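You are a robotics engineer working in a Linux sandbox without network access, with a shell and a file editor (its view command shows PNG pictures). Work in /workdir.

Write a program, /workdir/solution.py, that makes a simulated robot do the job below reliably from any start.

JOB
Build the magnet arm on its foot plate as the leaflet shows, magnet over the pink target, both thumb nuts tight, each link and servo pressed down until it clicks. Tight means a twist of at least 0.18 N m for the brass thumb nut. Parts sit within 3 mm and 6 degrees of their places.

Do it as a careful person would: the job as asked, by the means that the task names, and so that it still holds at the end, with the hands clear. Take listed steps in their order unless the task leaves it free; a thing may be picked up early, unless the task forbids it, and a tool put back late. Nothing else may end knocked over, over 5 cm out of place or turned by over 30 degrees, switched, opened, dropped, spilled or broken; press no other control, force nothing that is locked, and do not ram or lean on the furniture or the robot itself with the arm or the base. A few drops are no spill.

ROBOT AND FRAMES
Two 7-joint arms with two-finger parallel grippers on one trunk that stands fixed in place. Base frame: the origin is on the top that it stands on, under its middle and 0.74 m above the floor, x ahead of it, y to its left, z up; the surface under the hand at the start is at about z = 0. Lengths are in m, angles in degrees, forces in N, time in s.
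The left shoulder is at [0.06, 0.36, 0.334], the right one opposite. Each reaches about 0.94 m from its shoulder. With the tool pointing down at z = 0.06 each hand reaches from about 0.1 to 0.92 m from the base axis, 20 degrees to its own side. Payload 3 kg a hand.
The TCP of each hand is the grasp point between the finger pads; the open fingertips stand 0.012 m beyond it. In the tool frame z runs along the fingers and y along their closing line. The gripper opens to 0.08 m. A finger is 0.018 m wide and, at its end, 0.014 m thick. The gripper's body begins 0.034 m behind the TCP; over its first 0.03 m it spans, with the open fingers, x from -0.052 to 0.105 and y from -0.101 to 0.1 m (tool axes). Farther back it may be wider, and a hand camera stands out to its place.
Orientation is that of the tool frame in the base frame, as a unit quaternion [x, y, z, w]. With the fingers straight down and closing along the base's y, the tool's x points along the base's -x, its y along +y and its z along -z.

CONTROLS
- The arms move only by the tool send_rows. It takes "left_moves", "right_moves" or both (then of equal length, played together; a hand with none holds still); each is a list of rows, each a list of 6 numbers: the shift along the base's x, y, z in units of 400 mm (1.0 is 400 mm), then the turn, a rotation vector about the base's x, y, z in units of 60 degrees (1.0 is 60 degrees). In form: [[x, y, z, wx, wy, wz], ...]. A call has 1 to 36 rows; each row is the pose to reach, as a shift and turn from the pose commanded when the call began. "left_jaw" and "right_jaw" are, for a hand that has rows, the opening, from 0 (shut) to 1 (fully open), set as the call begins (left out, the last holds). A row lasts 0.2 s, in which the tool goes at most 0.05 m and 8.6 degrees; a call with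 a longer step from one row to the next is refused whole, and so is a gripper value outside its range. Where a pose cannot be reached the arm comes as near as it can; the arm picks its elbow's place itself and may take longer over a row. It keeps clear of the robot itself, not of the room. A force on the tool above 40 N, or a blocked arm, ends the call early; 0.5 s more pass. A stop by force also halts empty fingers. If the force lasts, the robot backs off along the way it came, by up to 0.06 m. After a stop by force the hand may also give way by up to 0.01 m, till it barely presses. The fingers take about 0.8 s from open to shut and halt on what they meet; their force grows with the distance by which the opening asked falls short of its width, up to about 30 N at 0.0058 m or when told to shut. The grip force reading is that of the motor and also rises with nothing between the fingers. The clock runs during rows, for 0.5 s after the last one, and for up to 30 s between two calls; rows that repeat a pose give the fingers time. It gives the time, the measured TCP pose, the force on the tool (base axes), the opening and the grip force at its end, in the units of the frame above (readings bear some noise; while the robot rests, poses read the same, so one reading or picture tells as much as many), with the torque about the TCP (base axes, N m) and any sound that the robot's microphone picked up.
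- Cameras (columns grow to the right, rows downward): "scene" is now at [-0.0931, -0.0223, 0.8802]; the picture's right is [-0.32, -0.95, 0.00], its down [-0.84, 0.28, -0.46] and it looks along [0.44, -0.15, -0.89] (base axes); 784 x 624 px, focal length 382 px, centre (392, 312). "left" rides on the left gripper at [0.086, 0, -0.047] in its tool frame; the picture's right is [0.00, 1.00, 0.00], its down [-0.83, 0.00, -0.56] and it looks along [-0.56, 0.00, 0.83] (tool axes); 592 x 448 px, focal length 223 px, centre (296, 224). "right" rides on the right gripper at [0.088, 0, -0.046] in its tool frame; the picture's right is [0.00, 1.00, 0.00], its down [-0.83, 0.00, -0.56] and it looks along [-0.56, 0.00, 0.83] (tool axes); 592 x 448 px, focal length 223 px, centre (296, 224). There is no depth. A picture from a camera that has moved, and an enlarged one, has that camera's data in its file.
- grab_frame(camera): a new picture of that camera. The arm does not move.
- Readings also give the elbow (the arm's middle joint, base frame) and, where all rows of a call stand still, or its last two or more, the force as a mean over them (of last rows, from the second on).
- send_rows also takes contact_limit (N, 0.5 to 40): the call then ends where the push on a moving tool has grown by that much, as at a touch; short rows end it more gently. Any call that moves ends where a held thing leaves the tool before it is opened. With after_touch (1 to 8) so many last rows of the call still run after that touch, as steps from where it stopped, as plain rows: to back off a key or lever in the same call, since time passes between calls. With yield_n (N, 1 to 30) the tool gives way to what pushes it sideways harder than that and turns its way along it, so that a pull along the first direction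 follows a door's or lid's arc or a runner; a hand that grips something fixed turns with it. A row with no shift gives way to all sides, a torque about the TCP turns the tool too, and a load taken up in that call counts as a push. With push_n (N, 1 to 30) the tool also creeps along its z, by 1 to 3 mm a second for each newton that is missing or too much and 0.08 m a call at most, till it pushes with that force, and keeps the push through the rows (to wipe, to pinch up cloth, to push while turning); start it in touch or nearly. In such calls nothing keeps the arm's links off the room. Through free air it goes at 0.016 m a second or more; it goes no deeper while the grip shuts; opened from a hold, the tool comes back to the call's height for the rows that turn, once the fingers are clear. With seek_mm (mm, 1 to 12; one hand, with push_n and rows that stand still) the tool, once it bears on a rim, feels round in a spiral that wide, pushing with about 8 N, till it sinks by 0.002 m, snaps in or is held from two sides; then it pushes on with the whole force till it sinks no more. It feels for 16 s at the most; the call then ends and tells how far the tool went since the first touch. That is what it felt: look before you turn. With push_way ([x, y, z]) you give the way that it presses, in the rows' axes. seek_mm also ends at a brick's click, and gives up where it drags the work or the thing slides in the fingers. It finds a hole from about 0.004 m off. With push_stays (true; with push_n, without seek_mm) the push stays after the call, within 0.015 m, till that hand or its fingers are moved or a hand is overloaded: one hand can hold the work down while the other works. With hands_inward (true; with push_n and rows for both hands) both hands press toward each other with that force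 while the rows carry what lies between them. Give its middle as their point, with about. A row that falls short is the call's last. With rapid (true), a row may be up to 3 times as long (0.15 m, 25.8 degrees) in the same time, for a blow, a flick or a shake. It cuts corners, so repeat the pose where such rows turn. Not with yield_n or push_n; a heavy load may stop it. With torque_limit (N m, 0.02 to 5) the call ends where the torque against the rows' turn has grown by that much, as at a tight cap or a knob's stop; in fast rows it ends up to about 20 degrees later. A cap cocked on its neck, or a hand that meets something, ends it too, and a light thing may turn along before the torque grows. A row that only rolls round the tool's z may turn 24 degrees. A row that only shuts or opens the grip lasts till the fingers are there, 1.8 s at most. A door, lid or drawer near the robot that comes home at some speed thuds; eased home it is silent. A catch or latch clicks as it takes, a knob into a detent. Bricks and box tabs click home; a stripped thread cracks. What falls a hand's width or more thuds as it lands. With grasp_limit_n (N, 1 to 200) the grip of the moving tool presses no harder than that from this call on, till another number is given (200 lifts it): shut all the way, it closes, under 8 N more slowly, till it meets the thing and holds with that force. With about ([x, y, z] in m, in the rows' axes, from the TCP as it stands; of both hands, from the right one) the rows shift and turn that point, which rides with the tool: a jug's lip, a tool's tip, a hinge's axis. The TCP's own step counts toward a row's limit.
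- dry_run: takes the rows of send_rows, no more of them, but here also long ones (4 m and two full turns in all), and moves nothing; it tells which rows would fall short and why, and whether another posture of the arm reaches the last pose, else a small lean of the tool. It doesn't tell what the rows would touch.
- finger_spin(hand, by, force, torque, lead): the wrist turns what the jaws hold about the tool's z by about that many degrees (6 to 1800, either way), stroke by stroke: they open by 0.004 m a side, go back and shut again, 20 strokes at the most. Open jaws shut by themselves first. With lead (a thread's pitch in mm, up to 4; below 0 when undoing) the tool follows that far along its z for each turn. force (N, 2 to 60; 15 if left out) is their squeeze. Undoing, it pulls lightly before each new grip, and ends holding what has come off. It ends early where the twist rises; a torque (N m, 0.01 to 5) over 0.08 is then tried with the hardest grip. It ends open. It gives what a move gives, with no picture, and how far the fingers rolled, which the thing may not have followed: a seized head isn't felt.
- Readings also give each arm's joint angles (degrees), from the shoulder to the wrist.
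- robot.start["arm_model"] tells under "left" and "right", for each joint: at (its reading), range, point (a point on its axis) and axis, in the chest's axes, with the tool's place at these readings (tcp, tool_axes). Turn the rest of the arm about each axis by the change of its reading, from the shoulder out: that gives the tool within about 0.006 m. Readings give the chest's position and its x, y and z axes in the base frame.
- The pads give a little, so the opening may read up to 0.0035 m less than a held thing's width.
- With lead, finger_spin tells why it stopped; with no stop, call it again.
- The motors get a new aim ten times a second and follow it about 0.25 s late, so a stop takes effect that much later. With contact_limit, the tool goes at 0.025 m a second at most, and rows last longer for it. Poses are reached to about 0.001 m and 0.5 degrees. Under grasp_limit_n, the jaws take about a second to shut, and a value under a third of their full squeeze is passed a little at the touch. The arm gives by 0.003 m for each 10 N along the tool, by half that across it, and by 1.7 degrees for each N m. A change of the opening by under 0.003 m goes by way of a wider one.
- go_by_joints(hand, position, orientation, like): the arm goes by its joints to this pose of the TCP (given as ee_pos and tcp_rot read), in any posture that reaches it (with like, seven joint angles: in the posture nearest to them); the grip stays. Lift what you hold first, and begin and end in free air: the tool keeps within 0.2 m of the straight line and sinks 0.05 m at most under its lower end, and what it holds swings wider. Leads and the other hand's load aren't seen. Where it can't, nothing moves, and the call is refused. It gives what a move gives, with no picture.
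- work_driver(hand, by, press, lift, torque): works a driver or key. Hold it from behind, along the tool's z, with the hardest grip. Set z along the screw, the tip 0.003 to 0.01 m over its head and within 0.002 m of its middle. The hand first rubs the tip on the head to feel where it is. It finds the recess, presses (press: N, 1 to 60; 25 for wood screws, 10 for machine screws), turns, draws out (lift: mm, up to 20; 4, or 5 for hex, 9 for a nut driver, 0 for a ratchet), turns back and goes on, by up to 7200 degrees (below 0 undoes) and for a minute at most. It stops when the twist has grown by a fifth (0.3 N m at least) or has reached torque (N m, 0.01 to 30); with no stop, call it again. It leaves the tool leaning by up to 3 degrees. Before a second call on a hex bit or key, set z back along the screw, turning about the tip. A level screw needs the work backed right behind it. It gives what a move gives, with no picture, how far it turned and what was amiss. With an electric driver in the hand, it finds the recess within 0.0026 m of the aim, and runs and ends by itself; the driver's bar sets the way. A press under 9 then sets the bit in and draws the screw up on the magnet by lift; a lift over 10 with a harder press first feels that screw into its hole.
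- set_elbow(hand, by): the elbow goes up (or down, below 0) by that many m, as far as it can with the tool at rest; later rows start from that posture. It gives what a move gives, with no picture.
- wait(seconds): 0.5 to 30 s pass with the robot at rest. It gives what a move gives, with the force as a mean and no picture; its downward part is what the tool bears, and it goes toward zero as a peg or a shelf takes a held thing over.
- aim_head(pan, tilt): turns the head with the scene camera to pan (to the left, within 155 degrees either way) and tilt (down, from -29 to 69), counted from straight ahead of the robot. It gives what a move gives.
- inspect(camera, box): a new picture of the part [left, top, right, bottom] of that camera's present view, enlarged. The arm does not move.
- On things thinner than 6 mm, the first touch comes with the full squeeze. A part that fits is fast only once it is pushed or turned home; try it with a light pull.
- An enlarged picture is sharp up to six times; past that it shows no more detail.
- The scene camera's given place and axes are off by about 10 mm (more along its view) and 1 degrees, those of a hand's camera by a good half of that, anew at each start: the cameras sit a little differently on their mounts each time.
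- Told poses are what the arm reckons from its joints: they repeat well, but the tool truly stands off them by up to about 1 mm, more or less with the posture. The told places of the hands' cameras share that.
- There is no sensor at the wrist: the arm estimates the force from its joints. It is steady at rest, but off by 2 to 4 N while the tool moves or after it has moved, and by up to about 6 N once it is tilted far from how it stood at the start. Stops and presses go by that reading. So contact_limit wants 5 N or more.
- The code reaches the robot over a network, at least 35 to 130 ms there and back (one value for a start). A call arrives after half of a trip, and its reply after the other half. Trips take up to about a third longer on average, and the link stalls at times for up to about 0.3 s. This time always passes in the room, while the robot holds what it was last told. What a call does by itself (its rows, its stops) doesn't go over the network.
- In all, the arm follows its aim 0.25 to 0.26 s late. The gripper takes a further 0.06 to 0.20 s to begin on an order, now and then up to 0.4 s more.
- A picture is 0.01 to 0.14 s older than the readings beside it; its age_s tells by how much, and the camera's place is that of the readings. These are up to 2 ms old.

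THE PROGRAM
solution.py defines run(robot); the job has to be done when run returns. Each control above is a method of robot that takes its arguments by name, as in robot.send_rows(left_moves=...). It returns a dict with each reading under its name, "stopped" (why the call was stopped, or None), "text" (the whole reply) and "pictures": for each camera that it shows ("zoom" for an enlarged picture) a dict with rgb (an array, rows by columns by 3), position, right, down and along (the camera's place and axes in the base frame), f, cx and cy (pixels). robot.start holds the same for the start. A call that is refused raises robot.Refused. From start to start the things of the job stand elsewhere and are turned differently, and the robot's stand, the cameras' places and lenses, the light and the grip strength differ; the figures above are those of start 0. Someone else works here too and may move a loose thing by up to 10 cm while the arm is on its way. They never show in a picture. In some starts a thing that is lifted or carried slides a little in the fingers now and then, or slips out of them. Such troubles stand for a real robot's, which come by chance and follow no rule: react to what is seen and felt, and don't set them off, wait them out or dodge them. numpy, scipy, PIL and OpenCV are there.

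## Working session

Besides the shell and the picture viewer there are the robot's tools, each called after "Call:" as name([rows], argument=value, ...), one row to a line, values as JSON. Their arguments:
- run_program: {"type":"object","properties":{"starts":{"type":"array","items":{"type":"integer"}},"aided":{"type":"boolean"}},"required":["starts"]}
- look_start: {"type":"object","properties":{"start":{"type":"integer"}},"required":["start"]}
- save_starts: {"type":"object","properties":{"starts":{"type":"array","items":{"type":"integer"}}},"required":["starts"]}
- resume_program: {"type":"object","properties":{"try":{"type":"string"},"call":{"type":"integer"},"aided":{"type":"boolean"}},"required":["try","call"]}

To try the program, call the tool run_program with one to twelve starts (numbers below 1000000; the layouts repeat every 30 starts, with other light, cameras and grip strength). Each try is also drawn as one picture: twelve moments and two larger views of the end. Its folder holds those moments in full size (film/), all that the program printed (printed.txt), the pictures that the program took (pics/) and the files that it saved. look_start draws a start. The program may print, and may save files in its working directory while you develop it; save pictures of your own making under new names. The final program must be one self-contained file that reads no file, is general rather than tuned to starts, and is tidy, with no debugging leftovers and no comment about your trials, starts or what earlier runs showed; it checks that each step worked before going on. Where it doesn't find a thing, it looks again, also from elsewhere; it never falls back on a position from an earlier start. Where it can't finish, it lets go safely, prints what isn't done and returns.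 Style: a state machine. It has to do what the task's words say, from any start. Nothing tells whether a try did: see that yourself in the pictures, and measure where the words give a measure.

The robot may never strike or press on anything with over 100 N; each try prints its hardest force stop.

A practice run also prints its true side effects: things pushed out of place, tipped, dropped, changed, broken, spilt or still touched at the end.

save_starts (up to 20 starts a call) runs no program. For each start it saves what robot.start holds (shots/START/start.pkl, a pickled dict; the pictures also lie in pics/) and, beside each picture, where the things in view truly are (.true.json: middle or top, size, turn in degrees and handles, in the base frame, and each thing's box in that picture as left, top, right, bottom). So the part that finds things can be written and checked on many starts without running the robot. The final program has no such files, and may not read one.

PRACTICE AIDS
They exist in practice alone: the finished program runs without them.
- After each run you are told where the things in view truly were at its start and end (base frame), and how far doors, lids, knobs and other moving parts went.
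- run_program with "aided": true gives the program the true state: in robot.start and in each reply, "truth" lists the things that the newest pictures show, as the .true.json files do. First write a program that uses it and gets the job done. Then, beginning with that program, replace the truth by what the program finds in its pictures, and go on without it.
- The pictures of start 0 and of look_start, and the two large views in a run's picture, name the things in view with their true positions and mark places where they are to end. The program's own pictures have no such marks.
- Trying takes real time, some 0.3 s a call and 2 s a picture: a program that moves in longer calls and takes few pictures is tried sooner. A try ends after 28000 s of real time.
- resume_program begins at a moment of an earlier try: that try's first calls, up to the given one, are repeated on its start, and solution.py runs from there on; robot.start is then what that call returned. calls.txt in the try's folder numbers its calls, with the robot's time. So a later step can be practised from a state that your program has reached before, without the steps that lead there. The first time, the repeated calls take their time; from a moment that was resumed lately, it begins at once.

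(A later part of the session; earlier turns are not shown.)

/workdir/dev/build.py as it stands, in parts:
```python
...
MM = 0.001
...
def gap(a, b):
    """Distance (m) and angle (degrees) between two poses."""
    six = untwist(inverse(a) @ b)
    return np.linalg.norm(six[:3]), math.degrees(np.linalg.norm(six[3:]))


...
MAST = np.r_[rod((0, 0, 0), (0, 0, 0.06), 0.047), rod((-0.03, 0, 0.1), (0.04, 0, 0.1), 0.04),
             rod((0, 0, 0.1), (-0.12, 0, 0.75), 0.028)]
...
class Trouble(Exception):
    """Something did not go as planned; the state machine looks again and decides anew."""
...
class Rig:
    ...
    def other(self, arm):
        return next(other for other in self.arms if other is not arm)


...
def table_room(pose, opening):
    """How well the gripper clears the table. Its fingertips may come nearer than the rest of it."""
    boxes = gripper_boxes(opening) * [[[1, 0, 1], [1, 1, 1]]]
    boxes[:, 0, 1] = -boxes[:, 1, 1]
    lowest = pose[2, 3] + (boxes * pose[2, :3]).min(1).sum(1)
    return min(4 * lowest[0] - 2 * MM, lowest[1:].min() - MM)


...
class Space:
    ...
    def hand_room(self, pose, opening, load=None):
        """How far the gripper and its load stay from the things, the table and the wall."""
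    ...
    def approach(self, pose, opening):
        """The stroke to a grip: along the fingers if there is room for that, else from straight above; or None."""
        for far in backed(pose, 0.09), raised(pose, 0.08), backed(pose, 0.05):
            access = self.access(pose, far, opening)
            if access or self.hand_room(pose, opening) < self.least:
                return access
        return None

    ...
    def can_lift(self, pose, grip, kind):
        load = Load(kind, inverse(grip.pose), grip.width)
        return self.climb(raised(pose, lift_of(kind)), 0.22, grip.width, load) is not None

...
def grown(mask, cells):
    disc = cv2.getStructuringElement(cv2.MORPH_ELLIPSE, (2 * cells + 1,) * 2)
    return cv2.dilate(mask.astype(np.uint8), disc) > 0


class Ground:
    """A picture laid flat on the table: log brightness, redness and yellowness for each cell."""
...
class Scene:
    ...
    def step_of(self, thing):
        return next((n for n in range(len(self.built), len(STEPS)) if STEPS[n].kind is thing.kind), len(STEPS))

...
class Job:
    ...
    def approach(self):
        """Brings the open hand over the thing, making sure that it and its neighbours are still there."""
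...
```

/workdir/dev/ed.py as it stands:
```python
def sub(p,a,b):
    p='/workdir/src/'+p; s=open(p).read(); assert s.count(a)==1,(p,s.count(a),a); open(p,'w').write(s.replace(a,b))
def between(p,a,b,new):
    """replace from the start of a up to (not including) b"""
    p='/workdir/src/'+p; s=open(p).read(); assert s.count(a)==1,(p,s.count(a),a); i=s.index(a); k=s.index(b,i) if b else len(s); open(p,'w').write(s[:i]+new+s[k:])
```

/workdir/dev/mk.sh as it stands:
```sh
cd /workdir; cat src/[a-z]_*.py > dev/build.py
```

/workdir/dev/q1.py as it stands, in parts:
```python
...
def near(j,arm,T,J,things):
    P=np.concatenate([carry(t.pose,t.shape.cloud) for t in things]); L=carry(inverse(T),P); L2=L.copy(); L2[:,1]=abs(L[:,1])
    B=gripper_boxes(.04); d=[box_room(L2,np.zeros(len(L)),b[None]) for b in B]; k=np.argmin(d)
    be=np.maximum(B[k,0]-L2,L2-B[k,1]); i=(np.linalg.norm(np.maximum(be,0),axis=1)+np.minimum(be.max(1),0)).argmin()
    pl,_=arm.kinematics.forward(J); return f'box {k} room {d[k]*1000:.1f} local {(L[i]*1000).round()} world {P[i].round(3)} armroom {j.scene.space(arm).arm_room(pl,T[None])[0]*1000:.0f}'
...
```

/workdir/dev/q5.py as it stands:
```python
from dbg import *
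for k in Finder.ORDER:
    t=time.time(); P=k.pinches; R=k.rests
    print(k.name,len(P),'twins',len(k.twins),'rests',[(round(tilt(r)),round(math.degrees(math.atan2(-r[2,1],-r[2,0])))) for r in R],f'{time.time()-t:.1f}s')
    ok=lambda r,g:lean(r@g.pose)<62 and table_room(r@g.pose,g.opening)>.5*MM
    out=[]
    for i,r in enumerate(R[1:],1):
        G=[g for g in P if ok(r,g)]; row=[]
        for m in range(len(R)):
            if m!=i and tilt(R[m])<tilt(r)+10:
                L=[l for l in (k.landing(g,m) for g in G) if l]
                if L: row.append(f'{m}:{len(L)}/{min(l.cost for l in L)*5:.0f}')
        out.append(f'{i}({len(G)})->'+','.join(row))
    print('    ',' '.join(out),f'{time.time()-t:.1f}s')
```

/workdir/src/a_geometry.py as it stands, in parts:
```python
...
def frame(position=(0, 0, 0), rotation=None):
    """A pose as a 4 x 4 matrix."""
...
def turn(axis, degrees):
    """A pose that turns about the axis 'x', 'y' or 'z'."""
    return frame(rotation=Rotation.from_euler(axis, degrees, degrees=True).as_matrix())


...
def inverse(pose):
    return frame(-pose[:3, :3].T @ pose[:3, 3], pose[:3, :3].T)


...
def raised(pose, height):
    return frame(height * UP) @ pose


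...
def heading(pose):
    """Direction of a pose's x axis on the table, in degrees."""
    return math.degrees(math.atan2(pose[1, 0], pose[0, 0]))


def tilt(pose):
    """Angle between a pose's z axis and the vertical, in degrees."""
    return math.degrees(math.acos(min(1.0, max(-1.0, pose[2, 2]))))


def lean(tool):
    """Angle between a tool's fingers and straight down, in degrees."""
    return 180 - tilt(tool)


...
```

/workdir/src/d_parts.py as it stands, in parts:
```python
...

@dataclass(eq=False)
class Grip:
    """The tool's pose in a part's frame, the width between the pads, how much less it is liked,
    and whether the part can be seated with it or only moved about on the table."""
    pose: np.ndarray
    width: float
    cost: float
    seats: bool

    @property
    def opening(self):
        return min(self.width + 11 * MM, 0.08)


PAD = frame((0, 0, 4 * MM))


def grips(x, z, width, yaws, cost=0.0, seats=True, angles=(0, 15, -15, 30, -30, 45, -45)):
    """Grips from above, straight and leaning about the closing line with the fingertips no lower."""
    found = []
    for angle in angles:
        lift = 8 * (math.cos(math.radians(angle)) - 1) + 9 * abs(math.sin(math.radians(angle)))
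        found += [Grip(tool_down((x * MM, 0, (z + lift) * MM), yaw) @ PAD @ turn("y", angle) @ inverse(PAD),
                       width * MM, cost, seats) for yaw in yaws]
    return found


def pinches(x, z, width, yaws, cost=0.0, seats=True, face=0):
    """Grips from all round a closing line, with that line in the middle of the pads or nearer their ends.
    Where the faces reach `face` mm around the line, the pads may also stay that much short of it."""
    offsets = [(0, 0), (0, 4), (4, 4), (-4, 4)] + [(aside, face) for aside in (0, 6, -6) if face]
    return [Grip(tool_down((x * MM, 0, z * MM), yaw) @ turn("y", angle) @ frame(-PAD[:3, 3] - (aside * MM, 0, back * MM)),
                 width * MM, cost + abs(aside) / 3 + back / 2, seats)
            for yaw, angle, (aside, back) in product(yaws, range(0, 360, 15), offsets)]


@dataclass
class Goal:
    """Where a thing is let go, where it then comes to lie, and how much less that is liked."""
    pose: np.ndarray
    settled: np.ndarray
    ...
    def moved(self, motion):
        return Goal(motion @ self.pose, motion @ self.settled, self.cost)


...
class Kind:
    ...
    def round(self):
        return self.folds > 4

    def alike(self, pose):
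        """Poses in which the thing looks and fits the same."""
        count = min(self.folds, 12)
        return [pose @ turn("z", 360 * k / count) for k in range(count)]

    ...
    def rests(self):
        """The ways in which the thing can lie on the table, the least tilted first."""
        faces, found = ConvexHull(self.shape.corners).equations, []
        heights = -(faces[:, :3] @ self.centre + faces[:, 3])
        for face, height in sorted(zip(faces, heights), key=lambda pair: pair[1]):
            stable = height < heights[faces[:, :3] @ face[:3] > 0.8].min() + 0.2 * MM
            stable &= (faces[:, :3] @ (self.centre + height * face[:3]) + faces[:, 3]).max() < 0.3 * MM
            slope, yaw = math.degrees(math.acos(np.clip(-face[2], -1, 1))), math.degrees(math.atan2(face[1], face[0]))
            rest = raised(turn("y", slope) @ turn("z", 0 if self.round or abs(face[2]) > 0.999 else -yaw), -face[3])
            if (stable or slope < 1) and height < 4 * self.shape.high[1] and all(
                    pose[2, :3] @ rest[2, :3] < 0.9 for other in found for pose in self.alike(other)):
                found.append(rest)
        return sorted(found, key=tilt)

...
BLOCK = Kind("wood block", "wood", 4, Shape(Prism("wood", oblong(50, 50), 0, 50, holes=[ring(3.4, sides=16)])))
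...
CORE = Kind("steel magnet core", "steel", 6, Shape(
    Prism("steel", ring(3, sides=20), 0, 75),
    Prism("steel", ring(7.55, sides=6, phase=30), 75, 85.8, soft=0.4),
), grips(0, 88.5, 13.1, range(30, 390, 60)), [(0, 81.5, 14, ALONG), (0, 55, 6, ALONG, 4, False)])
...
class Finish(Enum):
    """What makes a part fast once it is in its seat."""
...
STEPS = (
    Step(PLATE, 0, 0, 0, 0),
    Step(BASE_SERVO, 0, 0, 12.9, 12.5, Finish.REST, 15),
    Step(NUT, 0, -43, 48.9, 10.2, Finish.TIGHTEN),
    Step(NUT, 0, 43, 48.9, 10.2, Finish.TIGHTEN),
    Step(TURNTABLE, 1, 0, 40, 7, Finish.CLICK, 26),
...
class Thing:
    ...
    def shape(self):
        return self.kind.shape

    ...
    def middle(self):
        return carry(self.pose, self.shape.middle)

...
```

```bash
cd /workdir/dev; cat > /tmp/e.py <<'EOF'
from ed import *
sub('d_parts.py','(stable or slope < 1) and height < 4 * self.shape.high[1]','stable and height < 5.5 * self.shape.high[1]')
sub('d_parts.py','''> 0.8].min() + 0.2 * MM
''','''> 0.8].min() + 0.2 * MM or slope < 1
''')
between('k_planner.py','@dataclass\nclass Plan:',None,'''@dataclass
class Plan:
    """A hand takes a thing to a goal: the seat of a step, or (with no step) a place on the table."""
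    thing: Thing
    arm: Arm
    grip: Grip
    goal: np.ndarray
    settled: np.ndarray
    step: Step | None
    cost: float
    retreat: np.ndarray | None = None

    @property
    def hover(self):
        """How high over its goal the thing is looked at."""
        return hover_over(self.step)


def hover_over(step):
    return max(0.06, step.depth * MM + 0.03) if step else 0.04


def first(plans):
    return next(filter(None, plans), None)


def cheapest(plans, among=None):
    return min(islice(filter(None, plans), among), key=lambda plan: plan.cost, default=None)


class Planner:
    """Decides what to move next. Plans that went wrong are liked less from then on."""

    def __init__(self, rig, scene):
        self.rig, self.scene = rig, scene
        self.setbacks, self.bad_places = Counter(), []

    def spaces(self, without, until=0):
        return [self.scene.space(arm, without, until, 0.5 * MM) for arm in self.rig.arms]

    def dislike(self, plan):
        self.setbacks[plan.arm, plan.grip] += 6
        self.setbacks[plan.arm, plan.thing.kind] += 2
        if not plan.step:
            self.bad_places.append(plan.goal[:3, 3])

    def picks(self, thing, spaces, bound, useful=bool):
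        """The ways to pick a thing up, each with its cost, as long as one could still cost less than bound()."""
        poses = {grip: thing.pose @ grip.pose for grip in thing.grips}
        costs = {grip: grip.cost + lean(pose) / 10 for grip, pose in poses.items()
                 if lean(pose) < 62 and table_room(pose, grip.opening) > 0 and useful(grip)}
        for grip in sorted(costs, key=costs.get):
            if costs[grip] > bound():
                return
            for space in spaces:
                access = space.approach(poses[grip], grip.opening)
                if access and space.can_lift(poses[grip], grip, thing.kind):
                    setbacks = self.setbacks[space.arm, grip] + self.setbacks[space.arm, thing.kind]
                    yield space, grip, costs[grip] + access.cost + setbacks

    def pick_cost(self, thing, until=0, without=()):
        least = math.inf
        for *_, cost in islice(self.picks(thing, self.spaces([thing, *without], until), lambda: least - 8), 20):
            least = min(least, cost)
        return least

    def transfer(self, thing, goals, step, spaces):
        """The best plan that takes a thing to one of the goals(grip), or None."""
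        best, compared = None, 0
        for space, grip, cost in self.picks(thing, spaces, lambda: best.cost - 9 if best else math.inf, goals):
            for goal in goals(grip):
                pose = goal.pose @ grip.pose
                access = space.access(pose, raised(pose, hover_over(step)), grip.opening)
                total = cost + goal.cost + lean(pose) / 10 + access.cost if access else math.inf
                if total < (best.cost if best else math.inf):
                    best = Plan(thing, space.arm, grip, goal.pose, goal.settled, step, total)
            compared += bool(best)
            if compared > 16:
                break
        return best

    def seat_is_free(self, thing, without=()):
        """Whether a hand will have room at a thing's seat, for a nut all the way round."""
        number = self.scene.step_of(thing)
        step, seats = STEPS[number], thing.kind.alike(self.scene.seat(number))
        spaces, grips = self.spaces([thing, *without], number), [grip for grip in thing.kind.grips if grip.seats]
        if step.finish is Finish.TIGHTEN:
            return min(spaces[0].hand_room(seat @ grips[0].pose, grips[0].width + 8 * MM) for seat in seats) > MM
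        return any(space.access(seat @ grip.pose, raised(seat @ grip.pose, hover_over(step)), grip.opening)
                   for grip, seat, space in product(grips, seats, spaces))

    def install(self, thing, without=()):
        """The best plan that takes a thing straight to its seat when its step is due, or None."""
        number = self.scene.step_of(thing)
        seats = thing.kind.alike(self.scene.seat(number))

        def goals(grip):
            return [Goal(seat, seat) for seat in seats if grip.seats and lean(seat @ grip.pose) < 78]

        return self.transfer(thing, goals, STEPS[number], self.spaces([thing, *without], number))

    def neighbours(self, thing, place):
        """The other parts near a place that could be moved, the nearest first."""
        distance = {other: math.dist(other.middle[:2], place[:2]) for other in self.scene.loose
                    if other is not thing and other.kind is not BLOCK and not (other.kind is CORE and other.upright)}
        return [other for other in sorted(distance, key=distance.get) if distance[other] < 0.2]

    def seat_neighbours(self, thing):
        return self.neighbours(thing, self.scene.seat(self.scene.step_of(thing))[:3, 3])

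    def clearings(self, thing):
        """Places on the bare table for a thing: roomy, near it, not near the tower or the arms' feet."""
        obstacles = np.r_[self.scene.obstacles([thing]), self.scene.obstacles([thing], len(STEPS)), MAST, self.rig.feet]
        taken = (~grown(self.scene.bare, 12) | (Ground.X[:, None] < 0.06)).astype(np.uint8)
        for x, y, _, radius in obstacles[obstacles[:, 2] < 0.3]:
            cv2.circle(taken, (round((y - Ground.Y[0]) / Ground.CELL), round((x - Ground.X[0]) / Ground.CELL)),
                       math.ceil(radius / Ground.CELL), 1, -1)
        room = cv2.distanceTransform(1 - taken, cv2.DIST_L2, 5)[::10, ::10] * Ground.CELL - thing.shape.radius
        places = Ground.PLACES[::10, ::10][room > 0.01]
        cost = -np.minimum(room[room > 0.01], 0.09) + 0.06 * np.linalg.norm(places - thing.middle, axis=1)
        shunned = [(arm.kinematics.shoulder, 0.28) for arm in self.rig.arms] + [(self.scene.built[0].pose[:3, 3], 0.17)]
        for centre, radius in shunned:
            cost += 0.5 * np.maximum(0, radius - np.linalg.norm(places[:, :2] - centre[:2], axis=1))
        passed, chosen = [thing.middle] + self.bad_places, []
        for place in places[np.argsort(cost)]:
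            if len(chosen) < 12 and min(math.dist(place[:2], other[:2]) for other in passed + chosen) > 0.05:
                chosen.append(place)
        return chosen

    def move_to(self, thing, place, rest, spaces, ignored):
        """A plan that lays a thing in a rest at a place. If it needs no more turning over, it must be able to go
        from there straight to its seat."""
        turns = [frame(place) @ turn("z", heading(thing.pose) + yaw) for yaw in range(0, 360, 30)]

        def goals(grip):
            landing = thing.kind.landing(grip, rest)
            return [landing.moved(motion) for motion in turns] if landing else []

        for _ in range(3):
            plan = self.transfer(thing, goals, None, spaces)
            if not plan or rest > 0 or self.install(Thing(thing.kind, plan.settled), ignored):
                return plan
            used = plan.settled @ inverse(thing.kind.landing(plan.grip, rest).settled)
            turns = [motion for motion in turns if 45 < gap(motion, used)[1] < 135]
        return None

    def relocation(self, thing, righting=-10):
        """A plan that moves a thing to a clearing, where it lies less tilted by `righting` degrees or more; or None."""
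        rests = [n for n, rest in enumerate(thing.kind.rests) if tilt(rest) <= tilt(thing.pose) - righting]
        if not rests or self.pick_cost(thing) == math.inf:
            return None
        spaces, places = self.spaces([thing]), self.clearings(thing)
        ignored = [thing] + ([] if self.seat_is_free(thing) else self.seat_neighbours(thing))
        return first(cheapest((self.move_to(thing, place, rest, spaces, ignored) for place in places), 3) for rest in rests)

    def make_room(self, near, helps):
        """A plan that moves one of some parts, or the first of several, whose going helps; or None."""
        groups = [[other] for other in near] + [near[:count] for count in range(2, len(near) + 1)]
        return first(first(map(self.relocation, group)) for group in groups if helps(group))

    def make_room_at(self, thing):
        stuck = self.pick_cost(thing) == math.inf
        return self.make_room(self.neighbours(thing, thing.middle), lambda group: (
            self.pick_cost(thing, 0, group) < math.inf if stuck else self.install(thing, group)))

    def rescue(self):
        """A plan that moves a part which the growing arm would soon put out of reach, or None."""
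        for thing in self.scene.loose:
            number = self.scene.step_of(thing)
            if len(self.scene.built) < number < len(STEPS):
                later = self.pick_cost(thing, number)
                if later > 18 and self.pick_cost(thing) < later - 6:
                    plan = self.relocation(thing)
                    if plan:
                        return plan
        return None

    def options(self, due):
        """Plans for the parts that are due (None where there is no such plan), the best sort first."""
        yield self.rescue()
        if not self.seat_is_free(due[0]):
            yield self.make_room(self.seat_neighbours(due[0]), partial(self.seat_is_free, due[0]))
        yield cheapest(self.install(thing) for thing in due if thing.upright)
        yield first(self.relocation(thing, 7) for thing in due if not thing.upright)
        yield cheapest(self.install(thing) for thing in due if not thing.upright)
        yield first(map(self.relocation, due))
        yield first(map(self.make_room_at, due))

    def next_plan(self):
        kind = STEPS[len(self.scene.built)].kind
        due = [thing for thing in self.scene.loose if thing.kind is kind]
        if not due:
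            raise Trouble(f"the {kind.name} is not to be found")
        plan = first(self.options(due))
        if not plan:
            raise Trouble(f"no hand can bring the {kind.name} to its seat")
        return plan


''')
EOF
export OMP_NUM_THREADS=1 OPENBLAS_NUM_THREADS=1; python -B - < /tmp/e.py; sh mk.sh; python -B q5.py | grep -A1 "yellow\|core\|red link"; grep -h "moved" /workdir/runs/024*/log.txt | grep -v neighbour | awk '{print}' | sed -e 's/ n[0-9]* px.mm/ x/' -e 's/ at \[[^]]*\]//' | awk '{ for(i=1;i<=NF;i++) if($i=="score") s=$(i+1); if (s<0.5) print }' | cut -c1-170 | head -30
```

```text
yellow link 587 twins 8 rests [(0, -180), (90, 90), (90, -90), (174, 180)] 0.7s
     1(40)->0:25/0 2(40)->0:25/0 3(146)-> 0.8s
red link 666 twins 4 rests [(0, -180), (90, 90), (90, -180), (180, 0)] 1.1s
     1(118)->0:21/0 2(119)->0:18/0 3(160)->1:80/0,2:80/0 1.4s
--
steel magnet core 240 twins 2 rests [(87, 0), (180, 0)] 0.1s
     1(24)->0:24/10 0.1s
429 598s  fit right yellow link score 0.31 x 2.9 -89.3 tilt 0.5 err [53.7,129.4,157.9] yaw -13.3 truetilt 65 moved [-0.6,-1.6,4.8,0.8,-8.9,9.1]
450 624s  fit left yellow link score 0.10 x 3.1 -89.4 tilt 0.1 err [55.5,128.1,152.4] yaw -13.4 truetilt 65 moved [-0.3,-0.6,0.,0.2,0.9,7.6]
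452 625s  fit left yellow link score 0.10 x 3.2 -91.2 tilt 0.1 err [57.2,128.8,153.5] yaw -15.2 truetilt 65 moved [-0.9,1.1,1.1,-1.6,-1.9,-24.2]
455 627s  fit left yellow link score 0.09 x 3.1 -92.3 tilt 0.2 err [56.7,127.1,151.8] yaw -16.3 truetilt 65 moved [0.7,0.5,-0.6,-0.7,-2.7,-42.1]
519 706s  fit right blue magnet bracket score 0.21 x 5.2 -90.0 tilt 0.2 err [2.,59.8,208.1] yaw 0.0 truetilt 72 moved [3.5,1.6,5.3,-0.2,-4.2,1.8]
300 452s  fit right shoulder servo score 0.39 x 3.5 -89.6 tilt 0.8 err [0.2,1.2,13.3] yaw 0.4 moved [1.2,-0.1,-1.6,3.7,-11.4,-4.7]
303 455s  fit right shoulder servo score 0.31 x 5.1 -90.7 tilt 1.3 err [0.4,0.7,13.3] yaw -0.7 truetilt 1 moved [0.4,-0.6,-0.8,-16.1,-12.5,13.6]
306 458s  fit right shoulder servo score 0.42 x 3.4 -90.4 tilt 0.8 err [0.6,1.6,13.2] yaw -0.4 truetilt 1 moved [-0.5,0.,0.1,-4.2,10.8,5.3]
309 461s  fit right shoulder servo score 0.33 x 5.2 -90.6 tilt 1.2 err [0.5,0.4,15.3] yaw -1.6 moved [1.2,-0.7,-2.3,-12.9,-13.7,12.7]
312 464s  fit right shoulder servo score 0.33 x 3.5 -89.5 tilt 0.9 err [-0.5,-0.3,15.3] yaw -0.5 moved [2.1,0.4,-1.9,10.8,-11.7,-4.5]
315 469s  fit right shoulder servo score 0.38 x 4.9 57.9 tilt 0.9 err [-1.3,-0.6,12.] yaw -1.1 truetilt 1 moved [-0.1,-0.3,0.5,-5.,9.4,10.4]
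```

```bash
cd /workdir/dev; cat > /tmp/e.py <<'EOF'
from ed import *
sub('d_parts.py','''> 0.8].min() + 0.2 * MM or slope < 1
''','''> 0.96].min() + 0.1 * MM
''')
sub('d_parts.py','5.5 * self.shape.high[1]','6 * self.shape.high[1]')
EOF
export OMP_NUM_THREADS=1 OPENBLAS_NUM_THREADS=1; python -B - < /tmp/e.py; sh mk.sh; python -B q5.py; for r in /workdir/runs/024*; do grep -A3 "== RELEASE" $r/log.txt | grep " fit " | sed -e 's/.*fit [a-z]* //' -e 's/ n[0-9]* px.*moved/ /' | awk -F'score' '{split($1,a," "); printf "%s%s|", a[1], substr($2,1,22)}' | cut -c1-330; echo; done
```

```text
yellow link 587 twins 8 rests [(0, -180), (90, 90), (90, -90), (90, 0), (90, -180), (126, 90), (126, -90), (174, 180)] 0.6s
     1(40)->0:25/0 2(40)->0:25/0 3(106)->0:67/0 4(92)->0:56/0 5(0)-> 6(0)-> 7(146)->3:11/0,4:26/0 0.9s
red link 666 twins 4 rests [(0, -180), (90, 90), (90, -180), (180, 0)] 0.9s
     1(118)->0:21/0 2(119)->0:18/0 3(160)->1:80/0,2:80/0 1.2s
blue magnet bracket 500 twins 4 rests [(0, -180), (90, 90), (90, -90), (90, 0), (90, 180), (180, 0)] 0.3s
     1(48)->0:16/10 2(48)->0:16/10 3(76)->0:45/0 4(74)->0:44/0 5(18)-> 0.5s
base servo 470 twins 2 rests [(0, -180), (48, -180), (90, 90), (143, 90), (180, 0)] 0.5s
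     1(52)->0:51/0 2(66)->0:7/10 3(104)->2:98/0 4(208)->1:10/30,2:102/0,3:102/0 0.9s
shoulder servo 1062 twins 4 rests [(0, -180), (82, 90), (90, 0), (180, 0)] 0.7s
     1(172)->0:41/0 2(125)->0:31/0 3(310)->1:120/0,2:110/0 1.3s
elbow servo 1066 twins 4 rests [(0, -180), (79, 90), (90, 0), (180, 0)] 0.6s
     1(165)->0:42/0 2(107)->0:22/0 3(319)->1:150/10,2:109/0 1.3s
grey turntable 1152 twins 4 rests [(0, -180), (90, 94), (90, -149), (90, 149), (118, 180), (180, 0)] 1.0s
     1(74)->0:41/10 2(62)->0:33/10 3(62)->0:33/10 4(64)->0:14/30,2:6/0,3:6/0 5(288)->1:8/0,2:16/0,3:16/0,4:36/0 1.6s
red magnet coil 952 twins 2 rests [(0, -180), (83, 0), (180, 0)] 0.6s
     1(77)->0:11/0 2(336)->1:228/10 2.1s
brass thumb nut 2304 twins 2 rests [(0, -180), (38, 0), (90, 0), (180, 0)] 0.9s
     1(76)->0:76/0 2(96)->0:44/10,1:84/0 3(156)->2:12/10 2.4s
steel magnet core 240 twins 2 rests [(87, 0), (180, 0)] 0.1s
     1(24)->0:24/10 0.1s
base 0.70  [-0.8,0.6,0.4,-|brass 0.83  [-0.,-0.2,1.,6.|brass 0.79  [-0.5,0.5,1.,-4|grey 0.68  [0.1,0.1,1.,-0.|shoulder 0.71  [-0.1,-0.4,-0.1|red 0.76  [0.4,0.4,1.1,-1|elbow 0.66  [0.7,-0.3,0.8,0|yellow 0.85  [-0.1,0.1,1.,2.|blue 0.82  [0.6,0.1,0.2,-1|red 0.84  [-0.3,0.1,0.2,-|steel 0.51  [0.5,-0.1,0.5,-|


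base 0.72  [-0.7,-0.5,0.6,|brass 0.83  [0.2,-0.2,0.7,3|


base 0.70  [-0.6,-0.3,0.4,|brass 0.82  [0.6,-0.3,0.1,4|brass 0.81  [-0.5,0.6,-0.2,|grey 0.71  [0.5,0.2,0.8,9.|shoulder 0.71  [-0.2,-0.5,-0.4|red 0.70  [0.3,-1.8,-0.8,|elbow 0.72  [-0.1,0.1,0.8,-|yellow 0.31  [-0.6,-1.6,4.8,|

base 0.60  [0.6,0.4,-0.1,2|brass 0.87  [0.7,-0.2,0.5,3|brass 0.82  [0.8,-0.2,0.4,3|grey 0.73  [0.2,-0.1,0.9,4|shoulder 0.70  [0.2,-0.1,-0.1,|red 0.79  [0.3,-0.2,1.2,-|elbow 0.69  [-0.3,-0.9,0.9,|yellow 0.81  [0.,0.2,-0.7,-0|blue 0.74  [0.5,-0.8,-0.4,|red 0.76  [-1.3,0.3,0.4,-|steel 0.52  [0.2,0.1,0.6,1.|

base 0.65  [-0.355,-0.2,0.|brass 0.84  [1.2,-0.2,0.6,6|brass 0.82  [1.1,0.8,0.6,1.|grey 0.66  [-0.1,0.2,1.1,1|shoulder 0.70  [0.1,-0.1,-0.4,|red 0.82  [0.3,0.1,2.1,1.|elbow 0.63  [-0.1,-1.1,0.3,|yellow 0.92  [-0.2,-0.3,-0.1|blue 0.21  [3.5,1.6,5.3,-0|

base 0.68  [0.,-0.5,0.1,0.|brass 0.86  [0.2,0.4,1.1,0.|brass 0.82  [0.6,-0.7,0.6,7|grey 0.62  [0.2,-0.4,1.,-2|

base 0.65  [-0.9,0.3,0.2,-|brass 0.83  [-0.6,0.6,0.9,-|
```

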